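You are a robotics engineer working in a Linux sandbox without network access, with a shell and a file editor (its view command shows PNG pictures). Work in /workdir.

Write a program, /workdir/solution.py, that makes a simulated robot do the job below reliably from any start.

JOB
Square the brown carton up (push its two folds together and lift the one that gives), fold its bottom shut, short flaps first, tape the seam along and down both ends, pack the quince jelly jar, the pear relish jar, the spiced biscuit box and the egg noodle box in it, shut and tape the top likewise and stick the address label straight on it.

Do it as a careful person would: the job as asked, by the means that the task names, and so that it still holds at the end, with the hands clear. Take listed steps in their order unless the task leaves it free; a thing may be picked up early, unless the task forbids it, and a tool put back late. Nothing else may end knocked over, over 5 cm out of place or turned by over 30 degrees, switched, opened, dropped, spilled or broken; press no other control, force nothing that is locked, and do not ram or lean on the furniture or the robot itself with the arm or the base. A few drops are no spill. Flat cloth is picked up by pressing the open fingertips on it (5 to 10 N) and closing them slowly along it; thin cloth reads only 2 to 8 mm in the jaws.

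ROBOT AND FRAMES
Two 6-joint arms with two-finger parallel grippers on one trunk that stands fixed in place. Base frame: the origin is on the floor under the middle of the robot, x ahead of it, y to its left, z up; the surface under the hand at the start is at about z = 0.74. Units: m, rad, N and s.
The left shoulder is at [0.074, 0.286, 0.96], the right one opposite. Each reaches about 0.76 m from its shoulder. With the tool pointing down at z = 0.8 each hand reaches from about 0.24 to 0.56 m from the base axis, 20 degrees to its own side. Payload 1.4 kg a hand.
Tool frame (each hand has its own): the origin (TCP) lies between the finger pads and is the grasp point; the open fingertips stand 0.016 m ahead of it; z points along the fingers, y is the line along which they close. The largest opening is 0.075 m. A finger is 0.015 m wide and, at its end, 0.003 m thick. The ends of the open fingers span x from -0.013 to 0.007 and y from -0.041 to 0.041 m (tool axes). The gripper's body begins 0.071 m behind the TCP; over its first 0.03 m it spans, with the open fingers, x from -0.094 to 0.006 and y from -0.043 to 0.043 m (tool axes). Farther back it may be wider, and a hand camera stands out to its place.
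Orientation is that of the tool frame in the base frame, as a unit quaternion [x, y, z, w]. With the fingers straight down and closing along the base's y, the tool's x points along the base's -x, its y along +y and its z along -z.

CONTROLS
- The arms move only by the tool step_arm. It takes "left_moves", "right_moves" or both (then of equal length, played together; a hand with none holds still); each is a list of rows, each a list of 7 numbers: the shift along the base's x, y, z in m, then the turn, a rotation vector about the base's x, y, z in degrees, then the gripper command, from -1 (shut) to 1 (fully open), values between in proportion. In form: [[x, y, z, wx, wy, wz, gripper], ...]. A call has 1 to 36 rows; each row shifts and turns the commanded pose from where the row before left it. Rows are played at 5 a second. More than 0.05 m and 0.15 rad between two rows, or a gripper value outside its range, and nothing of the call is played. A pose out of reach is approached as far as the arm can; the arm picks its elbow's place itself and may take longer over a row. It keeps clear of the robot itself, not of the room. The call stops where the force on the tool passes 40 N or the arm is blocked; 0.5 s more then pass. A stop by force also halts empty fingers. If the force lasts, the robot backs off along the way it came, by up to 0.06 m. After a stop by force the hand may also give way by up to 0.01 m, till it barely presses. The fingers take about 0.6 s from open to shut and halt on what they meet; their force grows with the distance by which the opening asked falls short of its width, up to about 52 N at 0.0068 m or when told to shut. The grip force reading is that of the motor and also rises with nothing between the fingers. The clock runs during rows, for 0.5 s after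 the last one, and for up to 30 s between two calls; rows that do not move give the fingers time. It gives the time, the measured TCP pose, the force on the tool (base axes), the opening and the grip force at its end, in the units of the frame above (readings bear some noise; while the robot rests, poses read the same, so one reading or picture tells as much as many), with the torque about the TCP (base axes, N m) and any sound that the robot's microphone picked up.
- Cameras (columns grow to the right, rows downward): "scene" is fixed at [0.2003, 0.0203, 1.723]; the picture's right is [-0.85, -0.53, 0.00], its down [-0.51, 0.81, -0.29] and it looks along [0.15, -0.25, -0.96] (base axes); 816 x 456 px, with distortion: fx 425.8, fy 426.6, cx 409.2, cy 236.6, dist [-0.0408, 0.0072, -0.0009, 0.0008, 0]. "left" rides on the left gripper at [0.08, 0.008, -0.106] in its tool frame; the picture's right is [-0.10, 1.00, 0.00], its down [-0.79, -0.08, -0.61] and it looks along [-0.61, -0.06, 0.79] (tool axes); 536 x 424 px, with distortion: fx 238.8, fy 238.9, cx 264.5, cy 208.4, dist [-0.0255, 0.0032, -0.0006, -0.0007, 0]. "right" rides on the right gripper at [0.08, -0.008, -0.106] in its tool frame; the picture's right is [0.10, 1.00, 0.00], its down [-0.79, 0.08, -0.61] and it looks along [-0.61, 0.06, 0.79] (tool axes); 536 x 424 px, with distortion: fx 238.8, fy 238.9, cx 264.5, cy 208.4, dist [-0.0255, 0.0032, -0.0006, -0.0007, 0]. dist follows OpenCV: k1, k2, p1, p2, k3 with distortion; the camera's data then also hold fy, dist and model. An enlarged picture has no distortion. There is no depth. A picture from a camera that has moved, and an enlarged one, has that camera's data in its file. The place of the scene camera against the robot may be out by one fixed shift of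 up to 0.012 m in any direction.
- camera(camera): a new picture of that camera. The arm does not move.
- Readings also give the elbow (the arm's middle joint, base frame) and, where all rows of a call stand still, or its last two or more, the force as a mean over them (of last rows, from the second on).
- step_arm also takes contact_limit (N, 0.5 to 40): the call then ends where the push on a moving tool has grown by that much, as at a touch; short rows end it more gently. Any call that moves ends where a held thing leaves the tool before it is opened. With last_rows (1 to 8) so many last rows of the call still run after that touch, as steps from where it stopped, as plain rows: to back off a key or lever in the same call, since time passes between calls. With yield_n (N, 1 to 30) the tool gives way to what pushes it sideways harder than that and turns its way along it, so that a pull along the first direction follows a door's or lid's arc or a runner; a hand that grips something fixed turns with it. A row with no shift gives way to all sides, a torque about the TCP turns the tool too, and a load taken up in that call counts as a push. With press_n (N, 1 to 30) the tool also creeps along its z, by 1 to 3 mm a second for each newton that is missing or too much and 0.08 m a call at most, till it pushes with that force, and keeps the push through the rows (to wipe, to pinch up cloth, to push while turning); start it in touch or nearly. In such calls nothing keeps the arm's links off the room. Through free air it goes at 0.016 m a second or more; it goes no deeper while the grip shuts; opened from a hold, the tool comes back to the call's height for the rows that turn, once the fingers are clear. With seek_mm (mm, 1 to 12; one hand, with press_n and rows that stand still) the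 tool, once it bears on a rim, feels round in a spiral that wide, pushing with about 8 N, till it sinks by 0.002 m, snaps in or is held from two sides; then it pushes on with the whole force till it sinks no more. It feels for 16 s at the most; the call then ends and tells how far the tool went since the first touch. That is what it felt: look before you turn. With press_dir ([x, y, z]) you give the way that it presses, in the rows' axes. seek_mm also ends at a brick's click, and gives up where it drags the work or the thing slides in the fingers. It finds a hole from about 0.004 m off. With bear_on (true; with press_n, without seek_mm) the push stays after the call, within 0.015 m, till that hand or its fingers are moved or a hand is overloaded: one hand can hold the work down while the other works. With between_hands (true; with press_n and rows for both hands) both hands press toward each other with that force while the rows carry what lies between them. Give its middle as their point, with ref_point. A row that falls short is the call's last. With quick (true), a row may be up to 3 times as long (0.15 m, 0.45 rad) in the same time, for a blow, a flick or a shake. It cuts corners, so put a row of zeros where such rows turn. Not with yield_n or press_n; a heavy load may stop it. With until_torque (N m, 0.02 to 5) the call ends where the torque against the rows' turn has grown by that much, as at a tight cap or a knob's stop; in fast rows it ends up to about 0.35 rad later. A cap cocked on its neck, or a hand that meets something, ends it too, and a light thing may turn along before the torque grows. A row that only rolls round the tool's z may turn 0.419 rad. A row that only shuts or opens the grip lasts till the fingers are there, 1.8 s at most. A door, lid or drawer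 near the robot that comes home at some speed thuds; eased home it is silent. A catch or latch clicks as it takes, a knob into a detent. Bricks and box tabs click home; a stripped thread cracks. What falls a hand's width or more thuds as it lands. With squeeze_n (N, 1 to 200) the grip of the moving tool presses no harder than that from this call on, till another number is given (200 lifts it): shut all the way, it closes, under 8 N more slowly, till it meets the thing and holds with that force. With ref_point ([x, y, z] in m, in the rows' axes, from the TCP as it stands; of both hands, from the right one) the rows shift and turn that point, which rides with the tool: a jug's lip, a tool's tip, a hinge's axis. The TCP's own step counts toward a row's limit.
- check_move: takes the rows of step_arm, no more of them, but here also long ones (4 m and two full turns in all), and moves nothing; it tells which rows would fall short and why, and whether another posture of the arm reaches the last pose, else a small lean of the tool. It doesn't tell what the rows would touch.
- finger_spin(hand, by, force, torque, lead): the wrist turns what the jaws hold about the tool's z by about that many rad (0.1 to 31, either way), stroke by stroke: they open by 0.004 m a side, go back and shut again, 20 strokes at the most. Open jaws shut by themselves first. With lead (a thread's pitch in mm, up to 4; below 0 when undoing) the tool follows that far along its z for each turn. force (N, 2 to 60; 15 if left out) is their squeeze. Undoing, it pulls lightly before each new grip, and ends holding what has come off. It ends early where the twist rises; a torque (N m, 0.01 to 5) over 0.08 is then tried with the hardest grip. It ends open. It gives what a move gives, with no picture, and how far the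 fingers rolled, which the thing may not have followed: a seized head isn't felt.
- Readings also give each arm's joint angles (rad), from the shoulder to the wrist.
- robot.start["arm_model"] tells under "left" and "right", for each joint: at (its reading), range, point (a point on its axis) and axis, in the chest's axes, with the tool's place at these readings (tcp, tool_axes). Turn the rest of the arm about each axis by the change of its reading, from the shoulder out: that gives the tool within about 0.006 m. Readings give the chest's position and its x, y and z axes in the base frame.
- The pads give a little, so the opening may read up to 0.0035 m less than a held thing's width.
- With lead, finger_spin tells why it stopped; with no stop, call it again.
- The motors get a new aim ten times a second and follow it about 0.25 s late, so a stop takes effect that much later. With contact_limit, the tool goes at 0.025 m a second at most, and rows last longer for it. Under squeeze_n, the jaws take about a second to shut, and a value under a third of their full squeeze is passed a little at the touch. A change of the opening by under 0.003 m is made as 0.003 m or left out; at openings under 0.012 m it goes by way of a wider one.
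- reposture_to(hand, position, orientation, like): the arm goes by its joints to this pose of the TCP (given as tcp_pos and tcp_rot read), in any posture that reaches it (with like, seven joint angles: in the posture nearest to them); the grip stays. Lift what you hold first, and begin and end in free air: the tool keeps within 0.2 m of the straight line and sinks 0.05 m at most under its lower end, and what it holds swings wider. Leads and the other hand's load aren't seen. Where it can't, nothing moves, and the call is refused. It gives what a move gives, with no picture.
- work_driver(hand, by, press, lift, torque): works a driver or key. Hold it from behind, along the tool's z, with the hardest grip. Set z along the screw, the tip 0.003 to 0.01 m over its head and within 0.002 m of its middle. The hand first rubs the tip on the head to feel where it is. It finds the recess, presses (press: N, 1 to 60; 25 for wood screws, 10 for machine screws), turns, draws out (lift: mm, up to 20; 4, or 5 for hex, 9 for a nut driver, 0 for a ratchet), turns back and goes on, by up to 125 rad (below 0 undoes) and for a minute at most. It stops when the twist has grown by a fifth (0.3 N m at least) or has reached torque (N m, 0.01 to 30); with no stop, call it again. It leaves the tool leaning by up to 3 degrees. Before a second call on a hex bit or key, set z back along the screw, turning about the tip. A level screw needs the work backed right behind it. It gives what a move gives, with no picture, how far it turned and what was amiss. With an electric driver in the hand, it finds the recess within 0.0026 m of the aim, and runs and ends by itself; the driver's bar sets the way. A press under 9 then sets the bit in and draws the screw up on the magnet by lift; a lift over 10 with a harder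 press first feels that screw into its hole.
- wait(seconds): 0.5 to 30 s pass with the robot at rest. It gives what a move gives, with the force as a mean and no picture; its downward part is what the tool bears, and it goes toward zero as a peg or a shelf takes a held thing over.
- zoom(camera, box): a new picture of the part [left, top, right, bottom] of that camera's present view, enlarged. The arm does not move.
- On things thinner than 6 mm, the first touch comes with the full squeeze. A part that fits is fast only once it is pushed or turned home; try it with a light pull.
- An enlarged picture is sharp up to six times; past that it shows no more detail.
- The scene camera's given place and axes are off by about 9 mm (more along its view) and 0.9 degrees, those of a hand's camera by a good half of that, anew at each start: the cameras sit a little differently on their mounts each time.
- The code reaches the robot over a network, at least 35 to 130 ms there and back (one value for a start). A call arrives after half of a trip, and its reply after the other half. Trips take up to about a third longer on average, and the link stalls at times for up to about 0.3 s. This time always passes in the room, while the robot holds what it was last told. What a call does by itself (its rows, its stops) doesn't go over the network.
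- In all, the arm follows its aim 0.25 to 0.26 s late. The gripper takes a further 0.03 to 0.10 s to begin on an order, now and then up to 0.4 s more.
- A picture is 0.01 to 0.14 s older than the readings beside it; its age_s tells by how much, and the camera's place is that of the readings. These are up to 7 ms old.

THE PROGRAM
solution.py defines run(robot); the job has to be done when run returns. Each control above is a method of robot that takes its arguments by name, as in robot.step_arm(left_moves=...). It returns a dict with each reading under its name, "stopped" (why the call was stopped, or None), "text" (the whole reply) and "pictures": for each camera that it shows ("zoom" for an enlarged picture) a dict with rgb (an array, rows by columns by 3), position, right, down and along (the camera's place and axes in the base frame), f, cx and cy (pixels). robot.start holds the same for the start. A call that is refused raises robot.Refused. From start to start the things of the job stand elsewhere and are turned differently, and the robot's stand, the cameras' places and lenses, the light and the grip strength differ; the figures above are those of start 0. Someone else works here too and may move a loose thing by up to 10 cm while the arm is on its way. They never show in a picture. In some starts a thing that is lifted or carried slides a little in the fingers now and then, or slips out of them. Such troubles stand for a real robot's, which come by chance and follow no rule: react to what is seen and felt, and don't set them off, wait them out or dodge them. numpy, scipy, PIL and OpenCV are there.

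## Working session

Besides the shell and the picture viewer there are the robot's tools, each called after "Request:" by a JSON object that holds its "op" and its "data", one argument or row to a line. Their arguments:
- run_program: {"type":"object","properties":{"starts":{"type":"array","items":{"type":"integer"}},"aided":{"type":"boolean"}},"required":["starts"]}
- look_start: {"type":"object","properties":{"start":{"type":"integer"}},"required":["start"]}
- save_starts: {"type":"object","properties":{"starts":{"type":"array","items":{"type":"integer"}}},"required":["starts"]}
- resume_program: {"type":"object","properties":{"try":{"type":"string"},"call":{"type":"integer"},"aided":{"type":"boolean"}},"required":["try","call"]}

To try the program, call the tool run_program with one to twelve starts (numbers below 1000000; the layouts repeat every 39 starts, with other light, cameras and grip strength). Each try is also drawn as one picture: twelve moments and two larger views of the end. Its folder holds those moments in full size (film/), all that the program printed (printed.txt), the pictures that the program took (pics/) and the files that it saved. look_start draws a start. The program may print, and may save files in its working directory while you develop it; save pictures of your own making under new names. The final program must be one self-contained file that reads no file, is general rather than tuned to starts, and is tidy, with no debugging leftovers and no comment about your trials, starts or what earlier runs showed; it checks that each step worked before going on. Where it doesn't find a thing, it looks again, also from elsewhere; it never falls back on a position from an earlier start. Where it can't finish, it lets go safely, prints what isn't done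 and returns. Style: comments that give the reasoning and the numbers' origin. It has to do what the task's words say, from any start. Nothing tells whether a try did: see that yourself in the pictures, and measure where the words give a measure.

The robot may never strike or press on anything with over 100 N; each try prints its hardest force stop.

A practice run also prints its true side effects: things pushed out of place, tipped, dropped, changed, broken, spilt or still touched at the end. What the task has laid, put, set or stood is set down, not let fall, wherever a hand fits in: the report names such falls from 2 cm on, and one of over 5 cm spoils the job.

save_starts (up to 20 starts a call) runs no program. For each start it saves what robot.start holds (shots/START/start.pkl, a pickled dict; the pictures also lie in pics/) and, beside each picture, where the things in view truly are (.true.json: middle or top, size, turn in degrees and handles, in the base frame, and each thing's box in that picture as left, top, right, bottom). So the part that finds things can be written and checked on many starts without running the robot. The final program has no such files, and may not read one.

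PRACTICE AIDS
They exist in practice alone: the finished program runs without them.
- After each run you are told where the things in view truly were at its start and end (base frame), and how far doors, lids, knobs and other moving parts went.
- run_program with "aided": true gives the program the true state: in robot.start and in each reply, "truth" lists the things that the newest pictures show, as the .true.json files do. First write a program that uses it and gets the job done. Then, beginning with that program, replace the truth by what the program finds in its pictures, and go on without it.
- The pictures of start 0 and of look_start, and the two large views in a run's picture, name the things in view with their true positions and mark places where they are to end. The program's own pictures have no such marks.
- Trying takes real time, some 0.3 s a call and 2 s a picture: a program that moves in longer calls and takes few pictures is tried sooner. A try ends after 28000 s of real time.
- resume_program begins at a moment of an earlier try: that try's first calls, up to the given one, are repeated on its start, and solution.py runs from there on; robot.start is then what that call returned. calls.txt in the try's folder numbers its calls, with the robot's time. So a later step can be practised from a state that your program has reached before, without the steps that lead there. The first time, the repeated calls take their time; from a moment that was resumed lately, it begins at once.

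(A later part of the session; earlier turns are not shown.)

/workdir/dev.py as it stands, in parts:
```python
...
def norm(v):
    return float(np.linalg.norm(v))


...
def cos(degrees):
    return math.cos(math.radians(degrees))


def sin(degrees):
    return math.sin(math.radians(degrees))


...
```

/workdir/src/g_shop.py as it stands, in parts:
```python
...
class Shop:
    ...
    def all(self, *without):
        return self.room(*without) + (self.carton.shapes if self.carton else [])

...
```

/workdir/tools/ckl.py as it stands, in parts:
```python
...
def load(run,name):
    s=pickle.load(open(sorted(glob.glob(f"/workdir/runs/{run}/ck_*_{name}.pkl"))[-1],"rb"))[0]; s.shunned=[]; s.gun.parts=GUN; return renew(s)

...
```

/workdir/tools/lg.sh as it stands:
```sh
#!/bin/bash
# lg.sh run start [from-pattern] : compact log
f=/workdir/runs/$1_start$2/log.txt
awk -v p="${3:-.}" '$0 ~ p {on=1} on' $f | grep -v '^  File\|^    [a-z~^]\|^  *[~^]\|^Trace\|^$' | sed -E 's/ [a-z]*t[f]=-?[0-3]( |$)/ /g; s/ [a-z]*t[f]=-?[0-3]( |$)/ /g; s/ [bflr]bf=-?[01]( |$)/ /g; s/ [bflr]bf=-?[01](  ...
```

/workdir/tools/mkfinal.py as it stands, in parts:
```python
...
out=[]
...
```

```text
start 222: the program ran to its end; ended at 1629 s after 1002 calls; force stops 0; side effects: none; picture: runs/061_start222/film.png
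truly, at the start (base frame, m): quince jelly jar middle [0.36, 0.083, 0.782], turned -86.0 degrees; brown carton inside top [0.452, -0.198, 0.811], turned -110.0 degrees; pear relish jar middle [0.367, -0.013, 0.782], turned -86.0 degrees; spiced biscuit box middle [0.445, 0.093, 0.776], turned -86.0 degrees; egg noodle box middle [0.453, -0.016, 0.781], turned -86.0 degrees; address label middle [0.568, 0.05, 0.823], turned -86.0 degrees; brown carton back bottom flap middle [0.368, -0.311, 0.75], turned to 0.0 degrees (shut 90.0, open 0.0); brown carton front bottom flap middle [0.414, -0.184, 0.742], turned to 0.0 degrees (shut 90.0, open 0.0); brown carton left bottom flap middle [0.427, -0.159, 0.748], turned to 0.0 degrees (shut 90.0, open 0.0); brown carton back wall middle [0.448, -0.34, 0.75], turned to 178.0 degrees (shut 90.0, open 0.0); brown carton left wall middle [0.504, -0.187, 0.748], turned to 2.0 degrees (shut 90.0, open 0.0); brown carton back top flap middle [0.528, -0.369, 0.75], turned to 0.0 degrees (shut 90.0, open 0.0); brown carton left top flap middle [0.58, -0.215, 0.748], turned to 0.0 degrees (shut 90.0, open 0.0); brown carton front top flap middle [0.574, -0.243, 0.742], turned to 0.0 degrees (shut 90.0, open 0.0); parts board middle [0.494, 0.045, 0.744], turned -86.0 degrees
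truly, at the end (base frame, m): brown carton middle [0.489, -0.221, 0.792], turned -92.0 degrees; pear relish jar middle [0.384, -0.179, 0.781], turned -87.0 degrees; address label middle [0.419, -0.224, 0.845], turned 177.0 degrees; brown carton right top flap middle [0.417, -0.282, 0.839], turned to 89.7 degrees (shut 90.0, open 0.0); brown carton right wall middle [0.416, -0.317, 0.792], turned to 88.8 degrees (shut 90.0, open 0.0); brown carton back top flap middle [0.384, -0.22, 0.843], turned to 90.0 degrees (shut 90.0, open 0.0); brown carton back wall middle [0.35, -0.219, 0.792], turned to 91.2 degrees (shut 90.0, open 0.0); blue tape gun middle [0.475, -0.572, 0.777], turned 11.0 degrees; parts board middle [0.481, -0.576, 0.744], turned -76.0 degrees; brown carton front top flap middle [0.454, -0.22, 0.843], turned to 90.0 degrees (shut 90.0, open 0.0)
truly, parts that move: brown carton back bottom flap turns from 90 (shut) to 0 (open) degrees: 0 at the start, -2.9 to 90.3 on the way, 90 at the end; brown carton front bottom flap turns from 90 (shut) to 0 (open) degrees: 0 at the start, -1.4 to 90.3 on the way, 90 at the end; brown carton left bottom flap turns from 90 (shut) to 0 (open) degrees: 0 at the start, -0.1 to 97.1 on the way, 89.6 at the end; brown carton back wall turns from 90 (shut) to 0 (open) degrees: 178 at the start, 45 to 178 on the way, 91.2 at the end; brown carton left wall turns from 90 (shut) to 0 (open) degrees: 2 at the start, 2 to 135 on the way, 88.8 at the end; brown carton back top flap turns from 90 (shut) to 0 (open) degrees: 0 at the start, -0.1 to 90 on the way, 90 at the end; brown carton left top flap turns from 90 (shut) to 0 (open) degrees: 0 at the start, -1.8 to 95.4 on the way, 89.7 at the end; brown carton front top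 flap turns from 90 (shut) to 0 (open) degrees: 0 at the start, -0.4 to 90.3 on the way, 90 at the end
The job is done.

start 223: the program ran to its end; ended at 863 s after 502 calls; force stops 0; side effects: none; picture: runs/061_start223/film.png
truly, at the start (base frame, m): quince jelly jar middle [0.365, 0.137, 0.782], turned -95.0 degrees; brown carton inside top [0.434, -0.153, 0.811], turned -115.0 degrees; pear relish jar middle [0.358, 0.042, 0.782], turned -95.0 degrees; spiced biscuit box middle [0.45, 0.135, 0.776], turned -95.0 degrees; egg noodle box middle [0.442, 0.025, 0.781], turned -95.0 degrees; address label middle [0.566, 0.073, 0.823], turned -95.0 degrees; brown carton back bottom flap middle [0.342, -0.259, 0.75], turned to 0.0 degrees (shut 90.0, open 0.0); brown carton front bottom flap middle [0.398, -0.136, 0.742], turned to 0.0 degrees (shut 90.0, open 0.0); brown carton left bottom flap middle [0.413, -0.113, 0.748], turned to 0.0 degrees (shut 90.0, open 0.0); brown carton back wall middle [0.419, -0.294, 0.75], turned to 178.0 degrees (shut 90.0, open 0.0); brown carton left wall middle [0.486, -0.146, 0.748], turned to 2.0 degrees (shut 90.0, open 0.0); brown carton left top flap middle [0.56, -0.18, 0.748], turned to 0.0 degrees (shut 90.0, open 0.0); brown carton back top flap middle [0.496, -0.33, 0.75], turned to 0.0 degrees (shut 90.0, open 0.0); brown carton front top flap middle [0.552, -0.207, 0.742], turned to 0.0 degrees (shut 90.0, open 0.0); parts board middle [0.491, 0.079, 0.744], turned -95.0 degrees; label feeder middle [0.592, 0.071, 0.785], turned -95.0 degrees
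truly, at the end (base frame, m): brown carton middle [0.497, -0.17, 0.859], turned 93.0 degrees; quince jelly jar middle [0.365, 0.139, 0.782], turned -95.0 degrees; brown carton inside top [0.427, -0.174, 0.904], turned 93.0 degrees; pear relish jar middle [0.358, 0.043, 0.782], turned -95.0 degrees; spiced biscuit box middle [0.451, 0.136, 0.776], turned -95.0 degrees; egg noodle box middle [0.442, 0.026, 0.781], turned -95.0 degrees; address label middle [0.566, 0.074, 0.823], turned -95.0 degrees; blue tape gun middle [0.364, -0.648, 0.795], turned 61.0 degrees; brown carton left wall middle [0.433, -0.27, 0.859], turned to 89.5 degrees (shut 90.0, open 0.0); brown carton left bottom flap middle [0.431, -0.236, 0.906], turned to 89.7 degrees (shut 90.0, open 0.0); brown carton back bottom flap middle [0.392, -0.175, 0.91], turned to 90.0 degrees (shut 90.0, open 0.0); brown carton back wall middle [0.358, -0.177, 0.859], turned to 90.5 degrees (shut 90.0, open 0.0); parts board middle [0.476, -0.552, 0.744], turned -101.0 degrees; brown carton left top flap middle [0.433, -0.27, 0.778], turned to 0.0 degrees (shut 90.0, open 0.0); brown carton front bottom flap middle [0.462, -0.172, 0.91], turned to 90.1 degrees (shut 90.0, open 0.0); brown carton back top flap middle [0.358, -0.177, 0.774], turned to 0.3 degrees (shut 90.0, open 0.0)
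truly, parts that move: brown carton back bottom flap turns from 90 (shut) to 0 (open) degrees: 0 at the start, -3 to 90.1 on the way, 90 at the end; brown carton front bottom flap turns from 90 (shut) to 0 (open) degrees: 0 at the start, -1 to 90.3 on the way, 90.1 at the end; brown carton left bottom flap turns from 90 (shut) to 0 (open) degrees: 0 at the start, -0.9 to 95.7 on the way, 89.7 at the end; brown carton back wall turns from 90 (shut) to 0 (open) degrees: 178 at the start, 45 to 178 on the way, 90.5 at the end; brown carton left wall turns from 90 (shut) to 0 (open) degrees: 2 at the start, 2 to 135 on the way, 89.5 at the end; brown carton left top flap turns from 90 (shut) to 0 (open) degrees: 0 at the start, 0 to 0 on the way, 0 at the end; brown carton back top flap turns from 90 (shut) to 0 (open) degrees: 0 at the start, -1 to 1.5 on the way, 0.3 at the end; brown carton front top flap turns from 90 (shut) to 0 (open) degrees: 0 at the start, -0.3 to 1.6 on the way, 0.8 at the end
tape_end: stopped in row 11 (right hand): the held thing left the tool; the commanded pose is now the measured one
tape_end: the tape gun is not to be seen
tape_end: the tape gun is not to be seen
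tape_end: the tape gun is not to be seen
tape_end: the tape gun is not to be seen
tape_end: the tape gun is not to be seen
Not done: tape its bottom; turn it over; pack the goods; fold its top shut; tape its top; put the tape gun back; stick the label on; take the hands away
```

```bash
cd /workdir && cmp solution.py final_061.py.keep && echo same && cat tools/ends.py && ls runs/061_start212 runs/061_start212/film && python3 tools/ends.py 061
```

```text
same
import sys,glob,cv2,numpy as np
run=sys.argv[1]; t=[]
for d in sorted(glob.glob(f'/workdir/runs/{run}_start*')):
    n=d.split('start')[1]
    if len(sys.argv)>2 and n not in sys.argv[2:]: continue
    im=cv2.imread(sorted(glob.glob(d+'/film/*.png'))[-1]); im=cv2.resize(im,(600,335),interpolation=cv2.INTER_AREA); cv2.putText(im,n,(5,22),0,0.8,(0,255,255),2); t.append(im)
while len(t)%3: t.append(t[0]*0)
cv2.imwrite('/workdir/view/m.png',np.vstack([np.hstack(t[i:i+3]) for i in range(0,len(t),3)]))
runs/061_start212:
calls.txt
film
film.png
pics
printed.txt
solution.py

runs/061_start212/film:
00_0s.png
01_39s.png
02_110s.png
03_171s.png
04_285s.png
05_398s.png
06_623s.png
07_865s.png
08_1067s.png
09_1252s.png
10_1548s.png
11_1738s.png
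```

View /workdir/runs/061_start223/film.png

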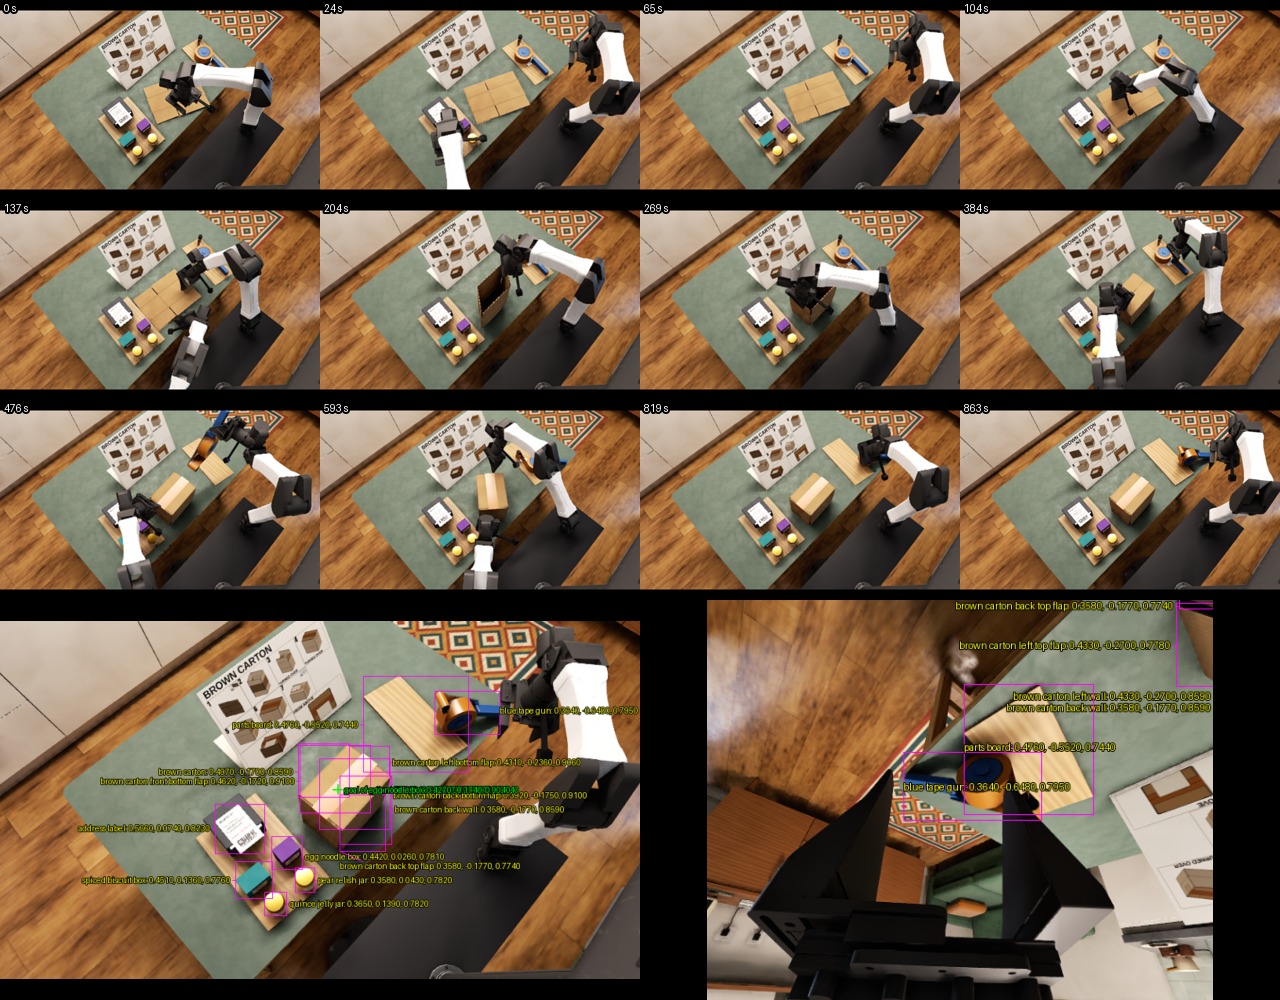

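View /workdir/view/m.png

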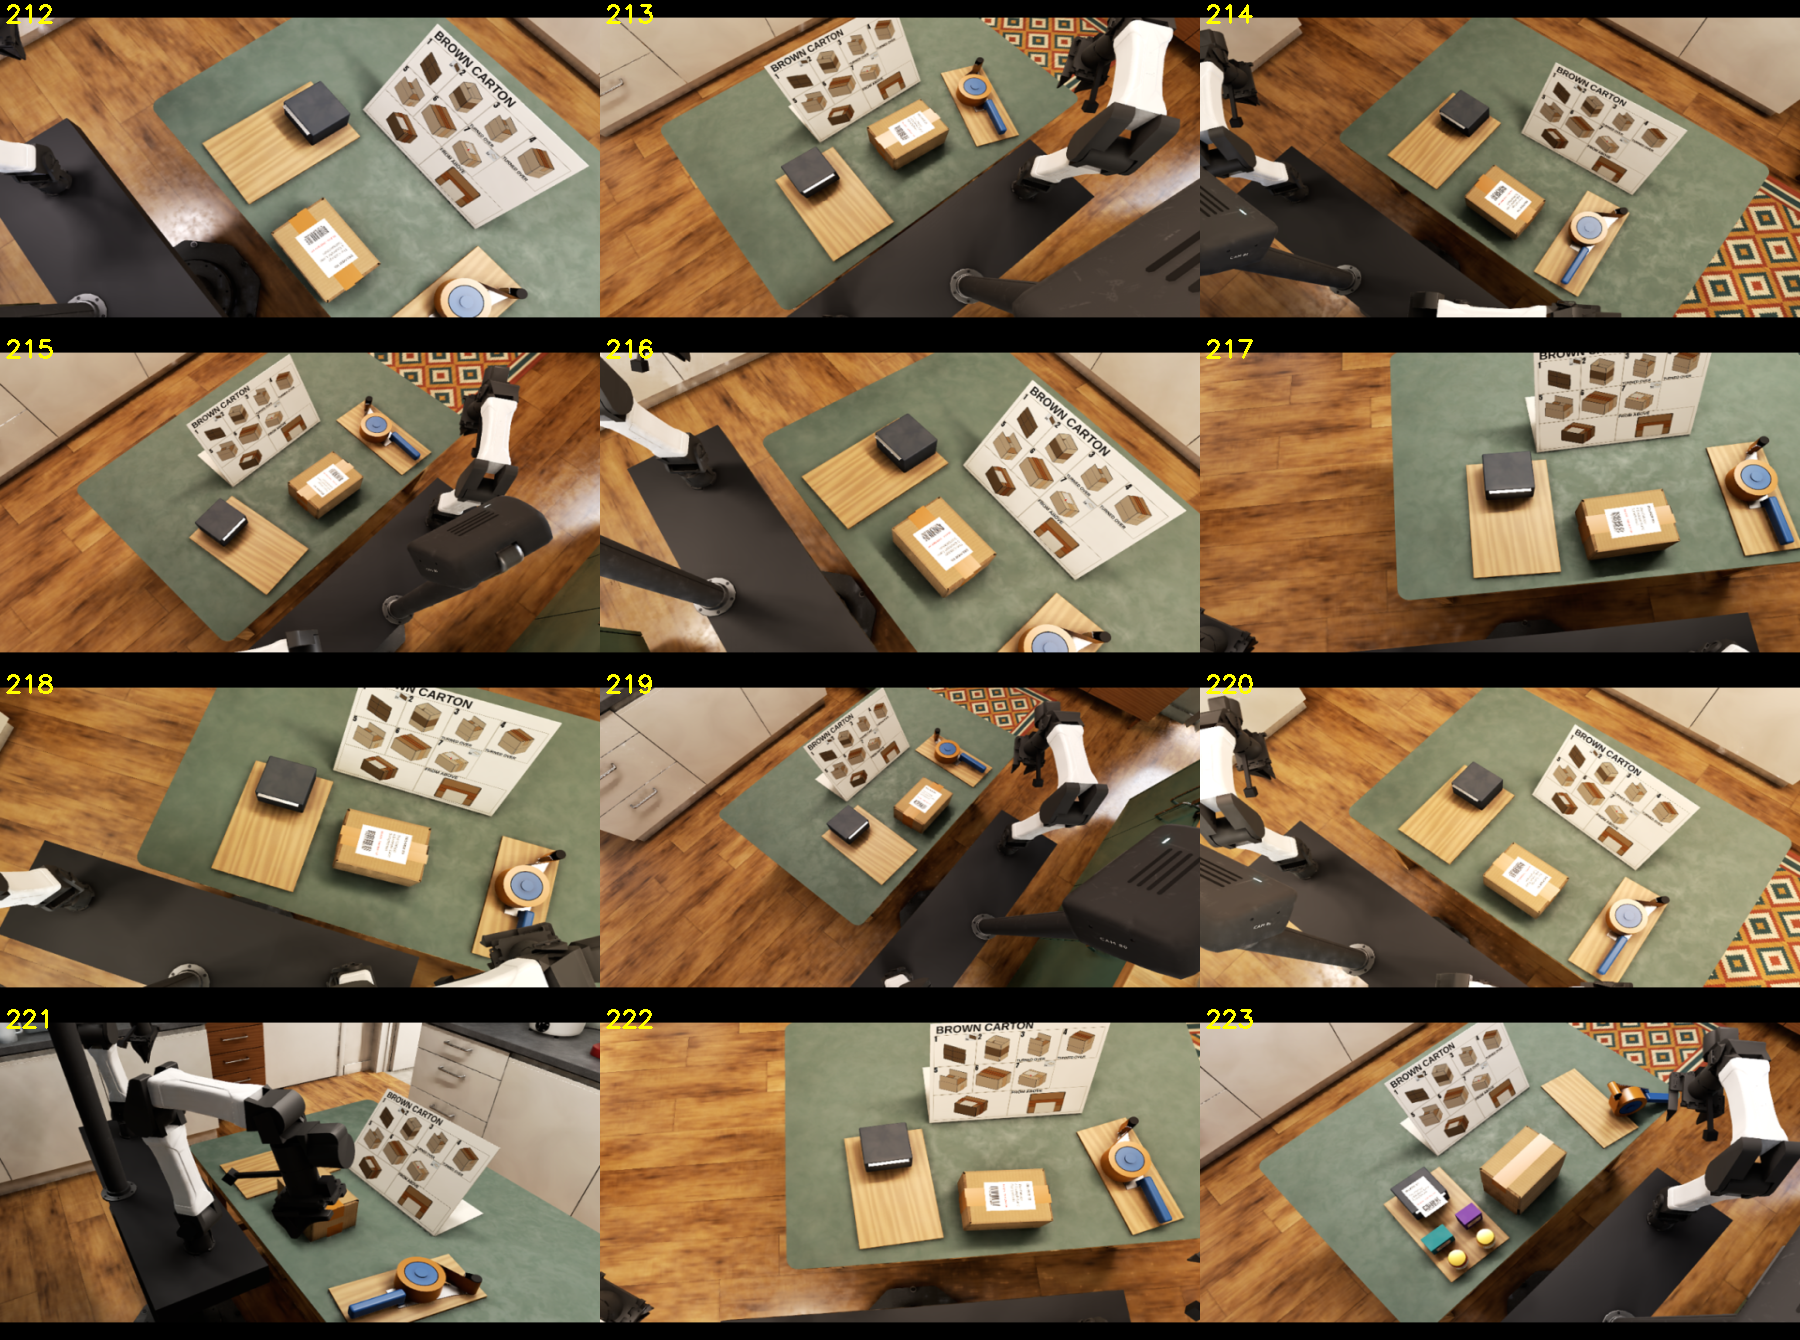

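```bash
cd /workdir && for n in 212 213 214 215 216 217 218 219 220 221 222 223; do echo "== $n $(ls runs/061_start$n/pics | wc -l) pics: $(cat runs/061_start$n/printed.txt | cut -c1-110 | tr '\n' '|')"; done; head -5 runs/061_start216/calls.txt | cut -c1-220; ls runs/061_start216/pics | tail -8; cat tools/g.py; cat tools/pk.sh
```

```text
== 212 562 pics: The job is done.|
== 213 574 pics: The job is done.|
== 214 628 pics: lay_label: the right hand cannot reach [ 0.42 -0.22  0.92]|The job is done.|
== 215 556 pics: The job is done.|
== 216 648 pics: pack_next: stopped in row 3 (right hand): the held thing left the tool; the commanded pose is now the measured|lay_label: the right hand cannot reach [ 0.42 -0.22  0.91]|The job is done.|
== 217 566 pics: The job is done.|
== 218 648 pics: pack_next: stopped in row 5 (right hand): the held thing left the tool; the commanded pose is now the measured|The job is done.|
== 219 582 pics: The job is done.|
== 220 584 pics: The job is done.|
== 221 584 pics: The job is done.|
== 222 580 pics: The job is done.|
== 223 390 pics: tape_end: stopped in row 11 (right hand): the held thing left the tool; the commanded pose is now the measured|tape_end: the tape gun is not to be seen|tape_end: the tape gun is not to be seen|tape_end: the tape gun is not to be seen|tape_end: the tape gun is not to be seen|tape_end: the tape gun is not to be seen|Not done: tape its bottom; turn it over; pack the goods; fold its top shut; tape its top; put the tape gun bac|
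1 3.8 s step_arm
2 3.9 s camera
3 7.9 s step_arm
4 8.0 s camera
5 10.9 s step_arm
987_right.json
987_right.png
991_zoom.json
991_zoom.png
992_left.json
992_left.png
993_right.json
993_right.png
"""g.py cols size files... : grid, each tile fitted in size x size -> view/m.png"""
import cv2,numpy as np,sys,os
c,S=int(sys.argv[1]),int(sys.argv[2]); fs=sys.argv[3:]; T=[]
for f in fs:
    i=cv2.imread(f); s=S/max(i.shape[:2]); i=cv2.resize(i,None,fx=s,fy=s,interpolation=cv2.INTER_AREA if s<1 else cv2.INTER_CUBIC); t=np.zeros((S,S,3),np.uint8); t[:min(S,i.shape[0]),:min(S,i.shape[1])]=i[:S,:S]
    l=os.path.basename(f)[1:-4]; cv2.putText(t,l,(3,12),0,0.4,(0,0,0),3); cv2.putText(t,l,(3,12),0,0.4,(0,255,255),1); T.append(t)
T+=[T[0]*0]*(-len(T)%c); cv2.imwrite('/workdir/view/m.png',np.vstack([np.hstack(T[k:k+c]) for k in range(0,len(T),c)]))
#!/bin/bash
W=${W:-150} tools/lg.sh $1 $2 'ck stand_to_pack' | grep -v 'SEE\|face:\|AIM\|LOW\|NOTE trouble\|HELD\|NOTE left\|choose r.*put_in' | sed -E 's/ l: F=.* r: F=/ r: F=/; s/TROUBLE.*/TROUBLE/; s/ <(find_goods|close_on|open_from):[0-9]+>/ <\1>/; s/ [0-9]+s\]/]/' | awk '/ck start_folds/{exit} 1'
```

View /workdir/runs/061_start221/film.png

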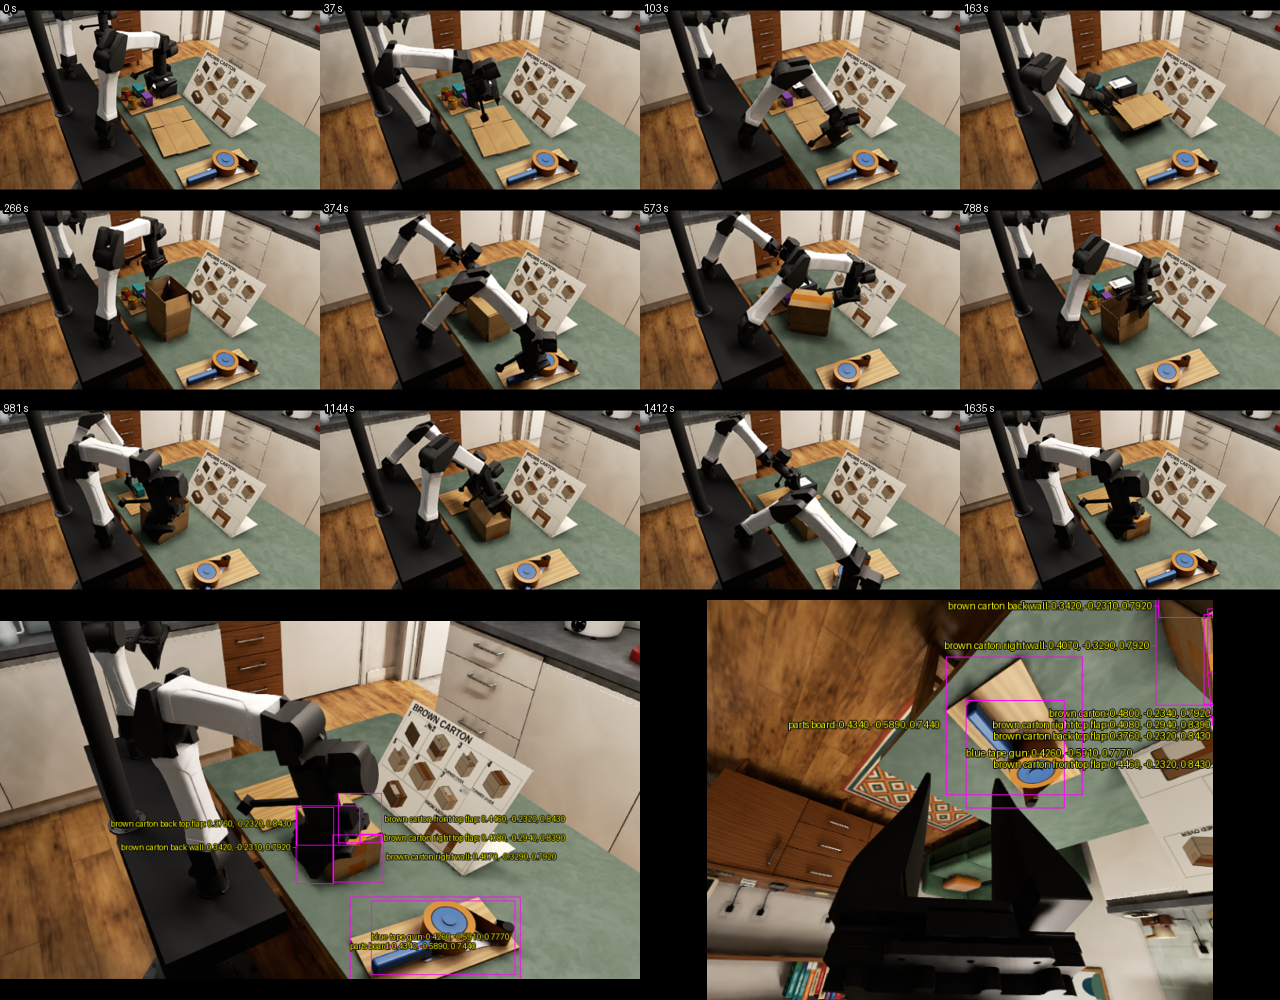

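View /workdir/runs/061_start216/film.png

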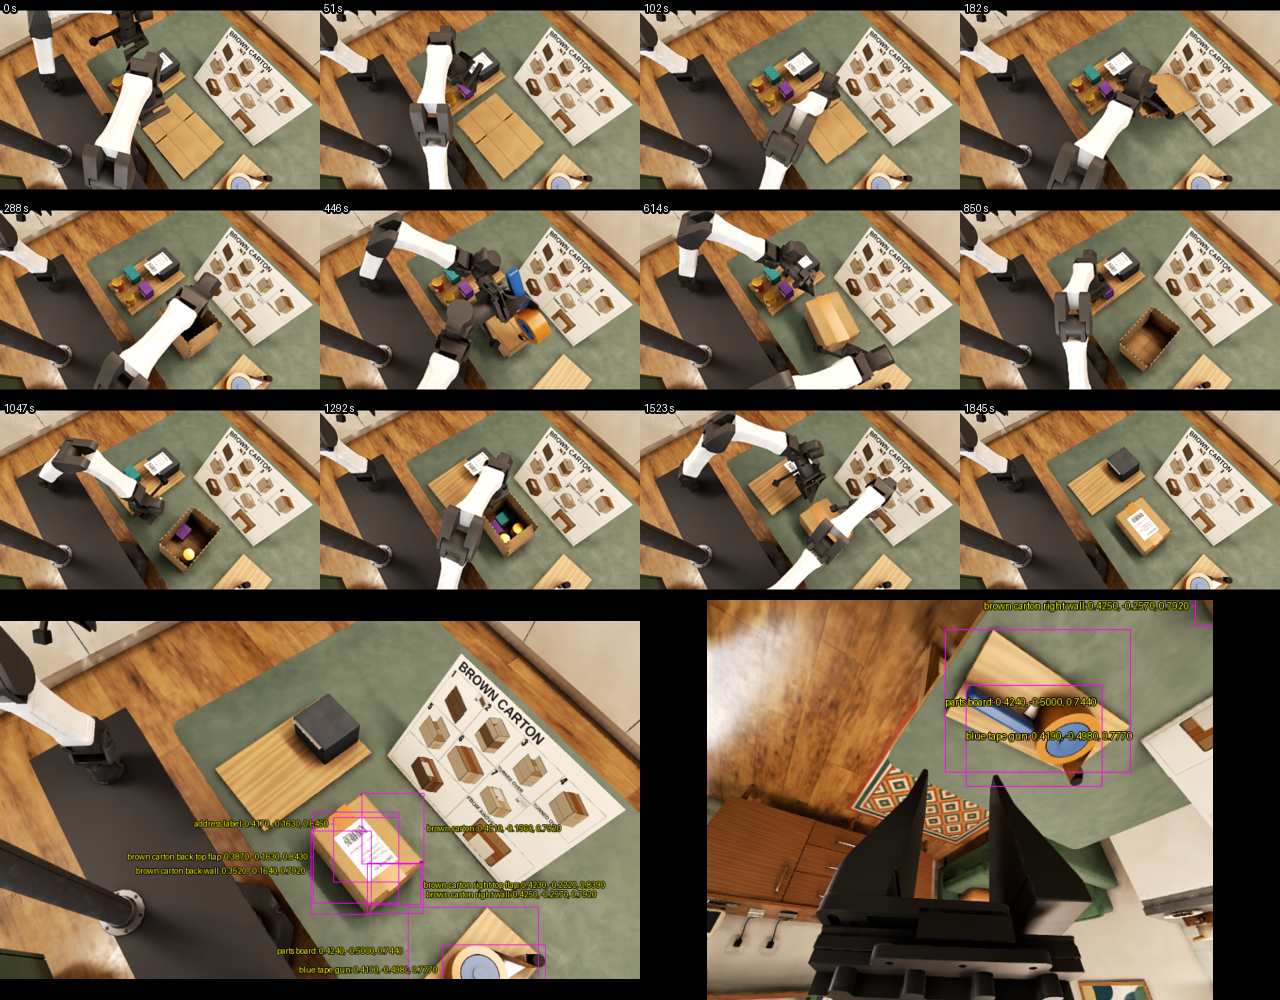

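View /workdir/runs/061_start218/film.png

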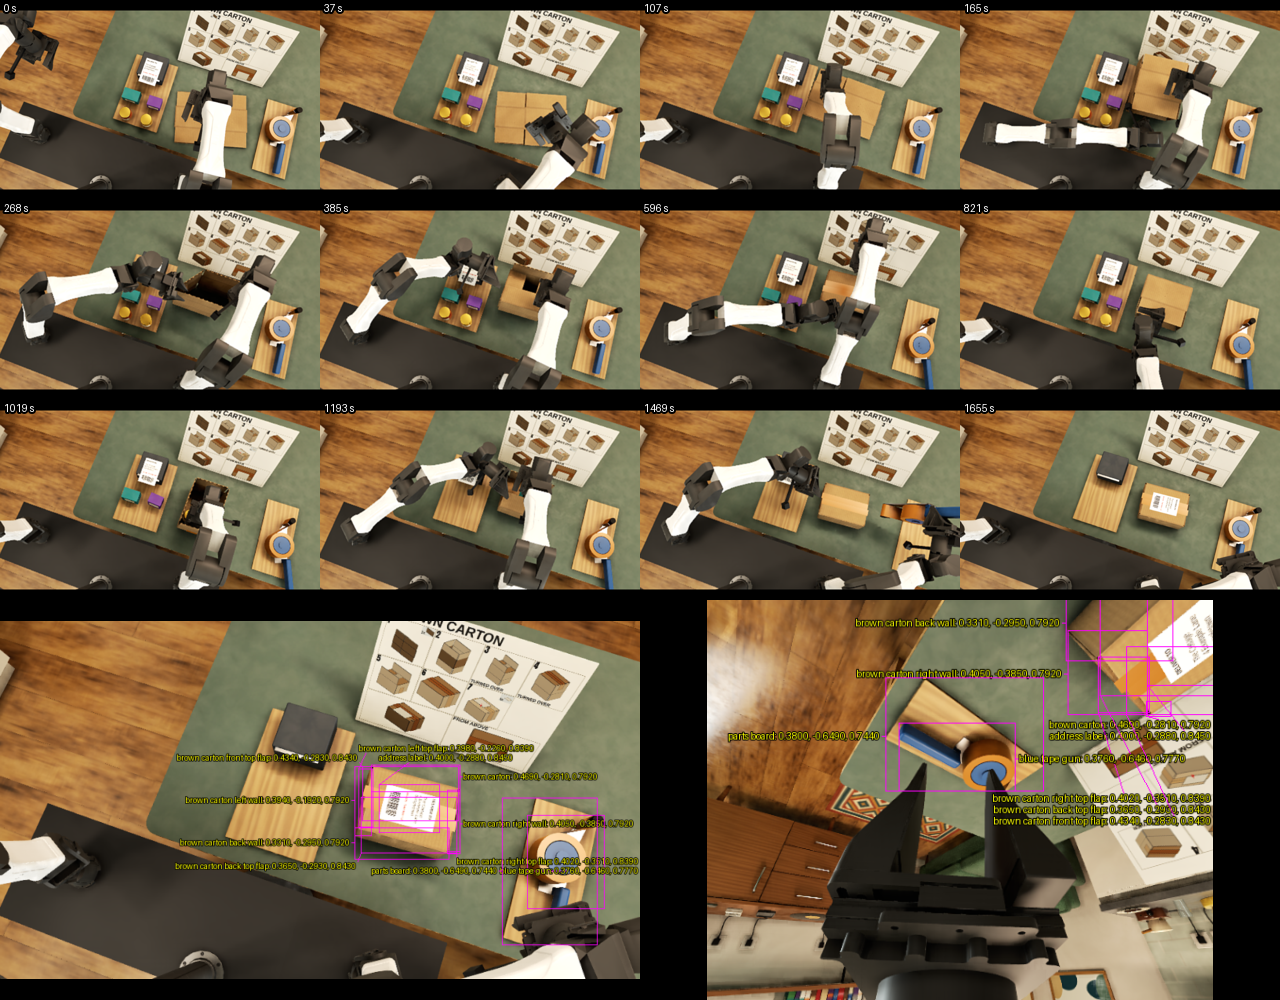

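```bash
cd /workdir && cat runs/061_start216/pics/993_right.json | head -c 700; echo; cat > /tmp/endwalls.py <<'E'
import glob,json,cv2,numpy as np,re,sys
P={212:(0.485,-0.182,-92),213:(0.484,-0.195,-95),214:(0.49,-0.174,-91),215:(0.48,-0.187,-94),216:(0.491,-0.156,-88),217:(0.485,-0.231,-87),218:(0.469,-0.281,-87),219:(0.492,-0.286,-89),220:(0.488,-0.191,-90),221:(0.48,-0.234,-92),222:(0.489,-0.221,-92)}
rows=[]
for n,(x,y,a) in P.items():
    a=np.radians(a); u=np.array([np.cos(a),np.sin(a),0]); v=np.array([-np.sin(a),np.cos(a),0]); c=np.array([x,y,0.792])-0.069*v
    fs=sorted(glob.glob(f'runs/061_start{n}/pics/*.json'),key=lambda f:int(f.split('/')[-1].split('_')[0])); last=int(fs[-1].split('/')[-1].split('_')[0])
    T=[]
    for s in (-1,1):
        m=c+s*0.098*u; out=[]
        for f in fs:
            k=int(f.split('/')[-1].split('_')[0])
            if k<last-150: continue
            d=json.load(open(f)); p=np.array(d['position']); R=np.array([d['right'],d['down'],d['along']]); w=p-m; dist=np.linalg.norm(w)
            q=R@(m-p)
            if q[2]<0.05: continue
            px=np.array([d['cx'],d['cy']])+d['f']*q[:2]/q[2]; W,H=2*d['cx'],2*d['cy']
            if 'zoom' not in f and not(30<px[0]<W-30 and 20<px[1]<H*0.62): continue
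            out.append(((w@(s*u))/dist*min(1,0.5/dist)**0.5,k,f,px,d['f']*0.13/q[2]))
        out.sort(key=lambda o:-o[0]); got=[]
        for o in out:
            if all(abs(o[1]-g[1])>3 for g in got): got.append(o)
            if len(got)==2: break
        for sc,k,f,px,h in got:
            im=cv2.imread(f[:-4]+'png'); S=200; M=np.array([[S/2/h,0,S/2-px[0]*S/2/h],[0,S/2/h,S/2-px[1]*S/2/h]])
            t=cv2.warpAffine(im,M,(S,S),flags=cv2.INTER_CUBIC); t=(255*(t/255)**0.7).astype(np.uint8); cv2.putText(t,f'{n} {"L" if s<0 else "R"} {k}',(3,14),0,0.45,(0,255,255),1); T.append(t)
        T+=[np.zeros((200,200,3),np.uint8)]*(2-len(got))
    rows.append(np.hstack(T))
rows.append(rows[0]*0)
cv2.imwrite('view/m.png',np.vstack([np.hstack(rows[i:i+2]) for i in range(0,12,2)]))
E
python3 /tmp/endwalls.py
```

```text
{"position": [0.452, -0.2756, 0.9391], "right": [-0.379, 0.8989, 0.2197], "down": [0.7333, 0.1469, 0.6638], "along": [0.5644, 0.4126, -0.715], "f": 238.8, "cx": 264.5, "cy": 208.4, "fy": 238.9, "dist": [-0.0255, 0.0032, -0.0006, -0.0007, 0], "model": "radial", "age_s": 0.03}
```

View /workdir/view/m.png

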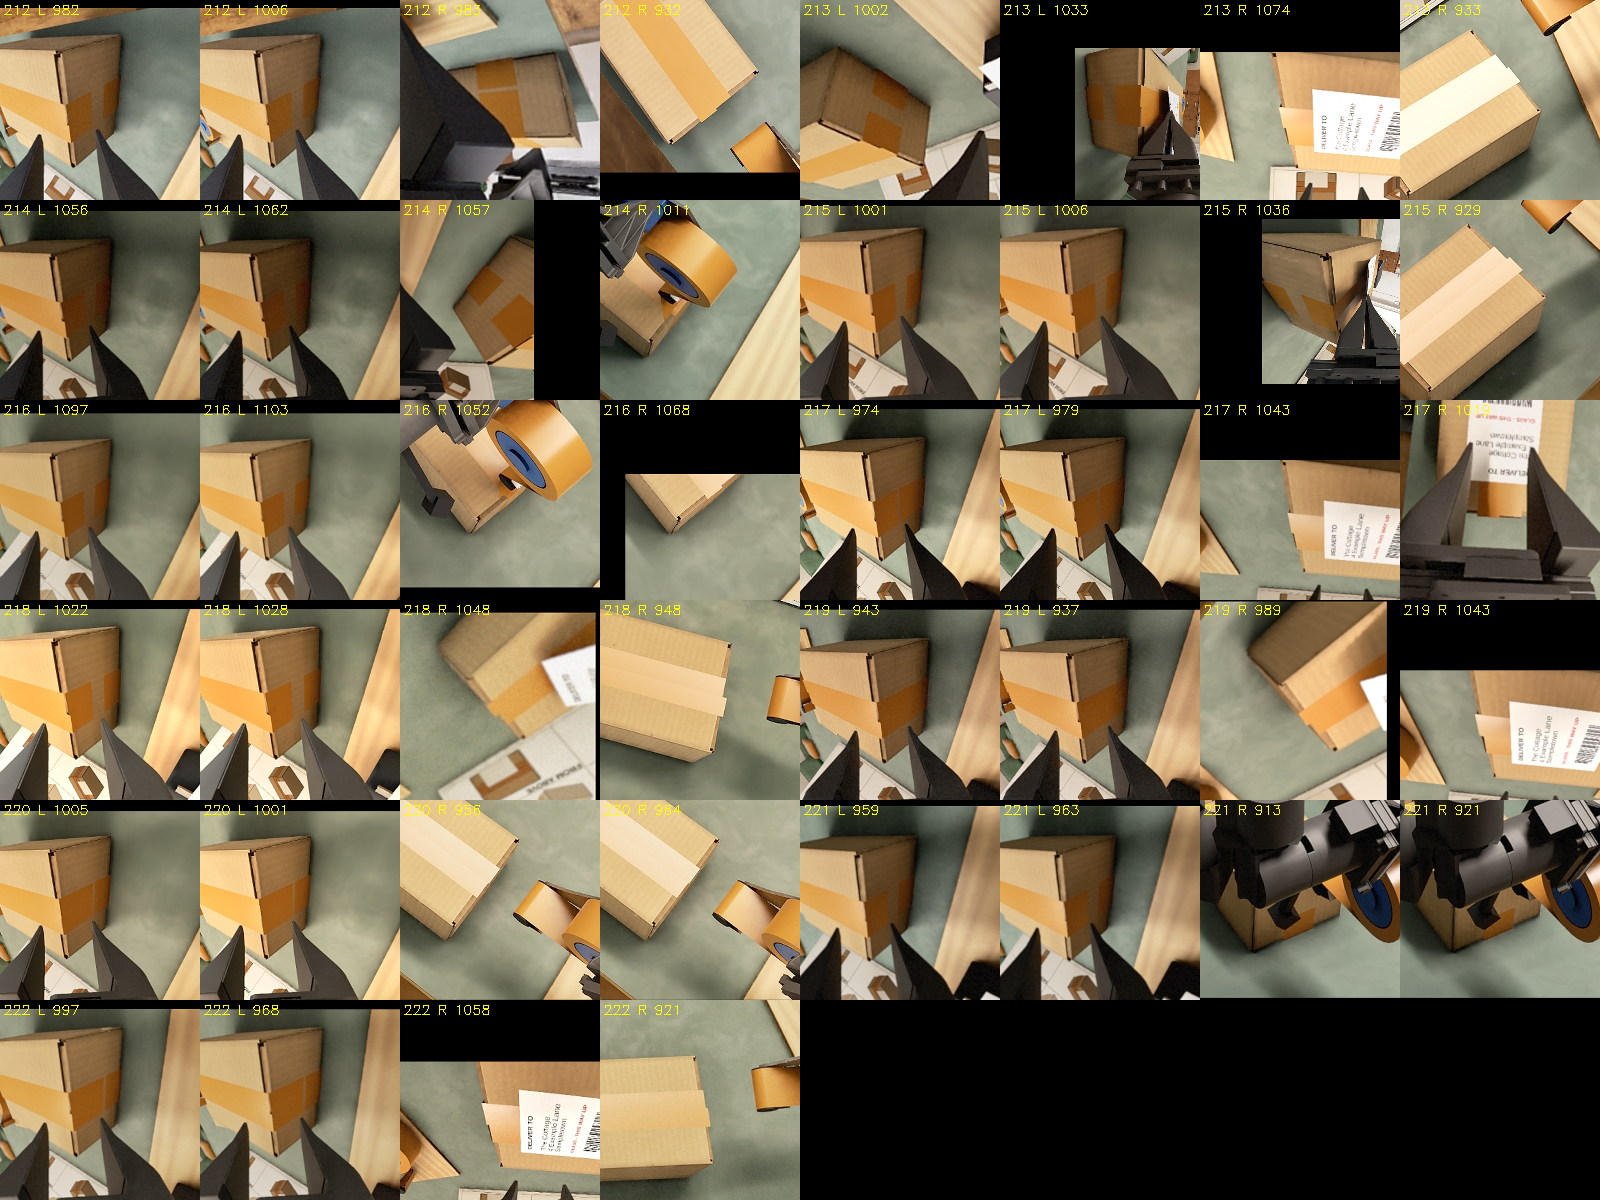

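```bash
cd /workdir && tail -75 runs/061_start223/calls.txt | awk '{printf "%s:%s:%s ",$1,$2,$4}'; echo; ls runs/061_start223/pics/*.png | sed 's/.*\///' | sort -n | tail -42 | tr '\n' ' '; ls exp | tr '\n' ' '; cat mk.sh; python3 tools/g.py 6 300 $(ls runs/061_start223/pics/*.png | awk -F/ '{print $NF" "$0}' | sort -n | tail -78 | head -24 | cut -d' ' -f2)
```

```text
428:756.7:zoom 429:762.5:step_arm 430:762.6:zoom 431:762.7:camera 432:763.1:zoom 433:763.3:zoom 434:763.4:zoom 435:763.5:zoom 436:769.2:step_arm 437:770.5:step_arm 438:771.7:step_arm 439:771.8:zoom 440:771.9:camera 441:775.2:step_arm 442:775.3:zoom 443:775.4:camera 444:778.7:step_arm 445:778.8:zoom 446:778.9:camera 447:783.2:step_arm 448:783.3:zoom 449:783.4:camera 450:788.7:step_arm 451:790.1:step_arm 452:792.3:step_arm 453:792.4:zoom 454:798.2:step_arm 455:798.3:zoom 456:798.4:camera 457:798.7:zoom 458:798.8:zoom 459:799.0:zoom 460:799.1:zoom 461:804.8:step_arm 462:806.0:step_arm 463:807.2:step_arm 464:807.3:zoom 465:807.4:camera 466:810.8:step_arm 467:810.9:zoom 468:811.0:camera 469:814.2:step_arm 470:814.3:zoom 471:814.4:camera 472:818.6:step_arm 473:818.7:zoom 474:818.8:camera 475:824.0:step_arm 476:825.4:step_arm 477:827.7:step_arm 478:827.8:zoom 479:833.5:step_arm 480:833.6:zoom 481:833.7:camera 482:834.0:zoom 483:834.1:zoom 484:834.3:zoom 485:834.4:zoom 486:840.1:step_arm 487:841.3:step_arm 488:842.5:step_arm 489:842.6:zoom 490:842.7:camera 491:846.1:step_arm 492:846.2:zoom 493:846.3:camera 494:849.5:step_arm 495:849.6:zoom 496:849.7:camera 497:854.0:step_arm 498:854.1:zoom 499:854.2:camera 500:859.3:step_arm 501:860.7:step_arm 502:862.9:step_arm 
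477_zoom.png 478_zoom.png 479_zoom.png 480_zoom.png 484_zoom.png 485_right.png 488_zoom.png 489_right.png 491_zoom.png 492_right.png 494_zoom.png 495_right.png 499_zoom.png 501_zoom.png 502_left.png 503_zoom.png 504_zoom.png 505_zoom.png 506_zoom.png 510_zoom.png 511_right.png 513_zoom.png 514_right.png 516_zoom.png 517_right.png 520_zoom.png 521_right.png 525_zoom.png 527_zoom.png 528_left.png 529_zoom.png 530_zoom.png 531_zoom.png 532_zoom.png 536_zoom.png 537_right.png 539_zoom.png 540_right.png 542_zoom.png 543_right.png 545_zoom.png 546_right.png car0.py drop.py drop2.py e1.py e10.py e11.py e12.py e13.py e14.py e15.py e16.py e17.py e18.py e19.py e2.py e20.py e21.py e22.py e23.py e24.py e25.py e26.py e27.py e3.py e4.py e5.py e6.py e7.py e8.py e9.py flap0.py flap1.py gun.py gun0.py lab1.py lay1.py p1.py s1.py tape0.py turn0.py #!/bin/bash
# mk.sh exp/file.py : library + dev harness + experiment -> solution.py
cd /workdir; cat src/[a-y]_*.py src/z_dev.py "$@" > solution.py; python3 -m py_compile solution.py && echo built
```

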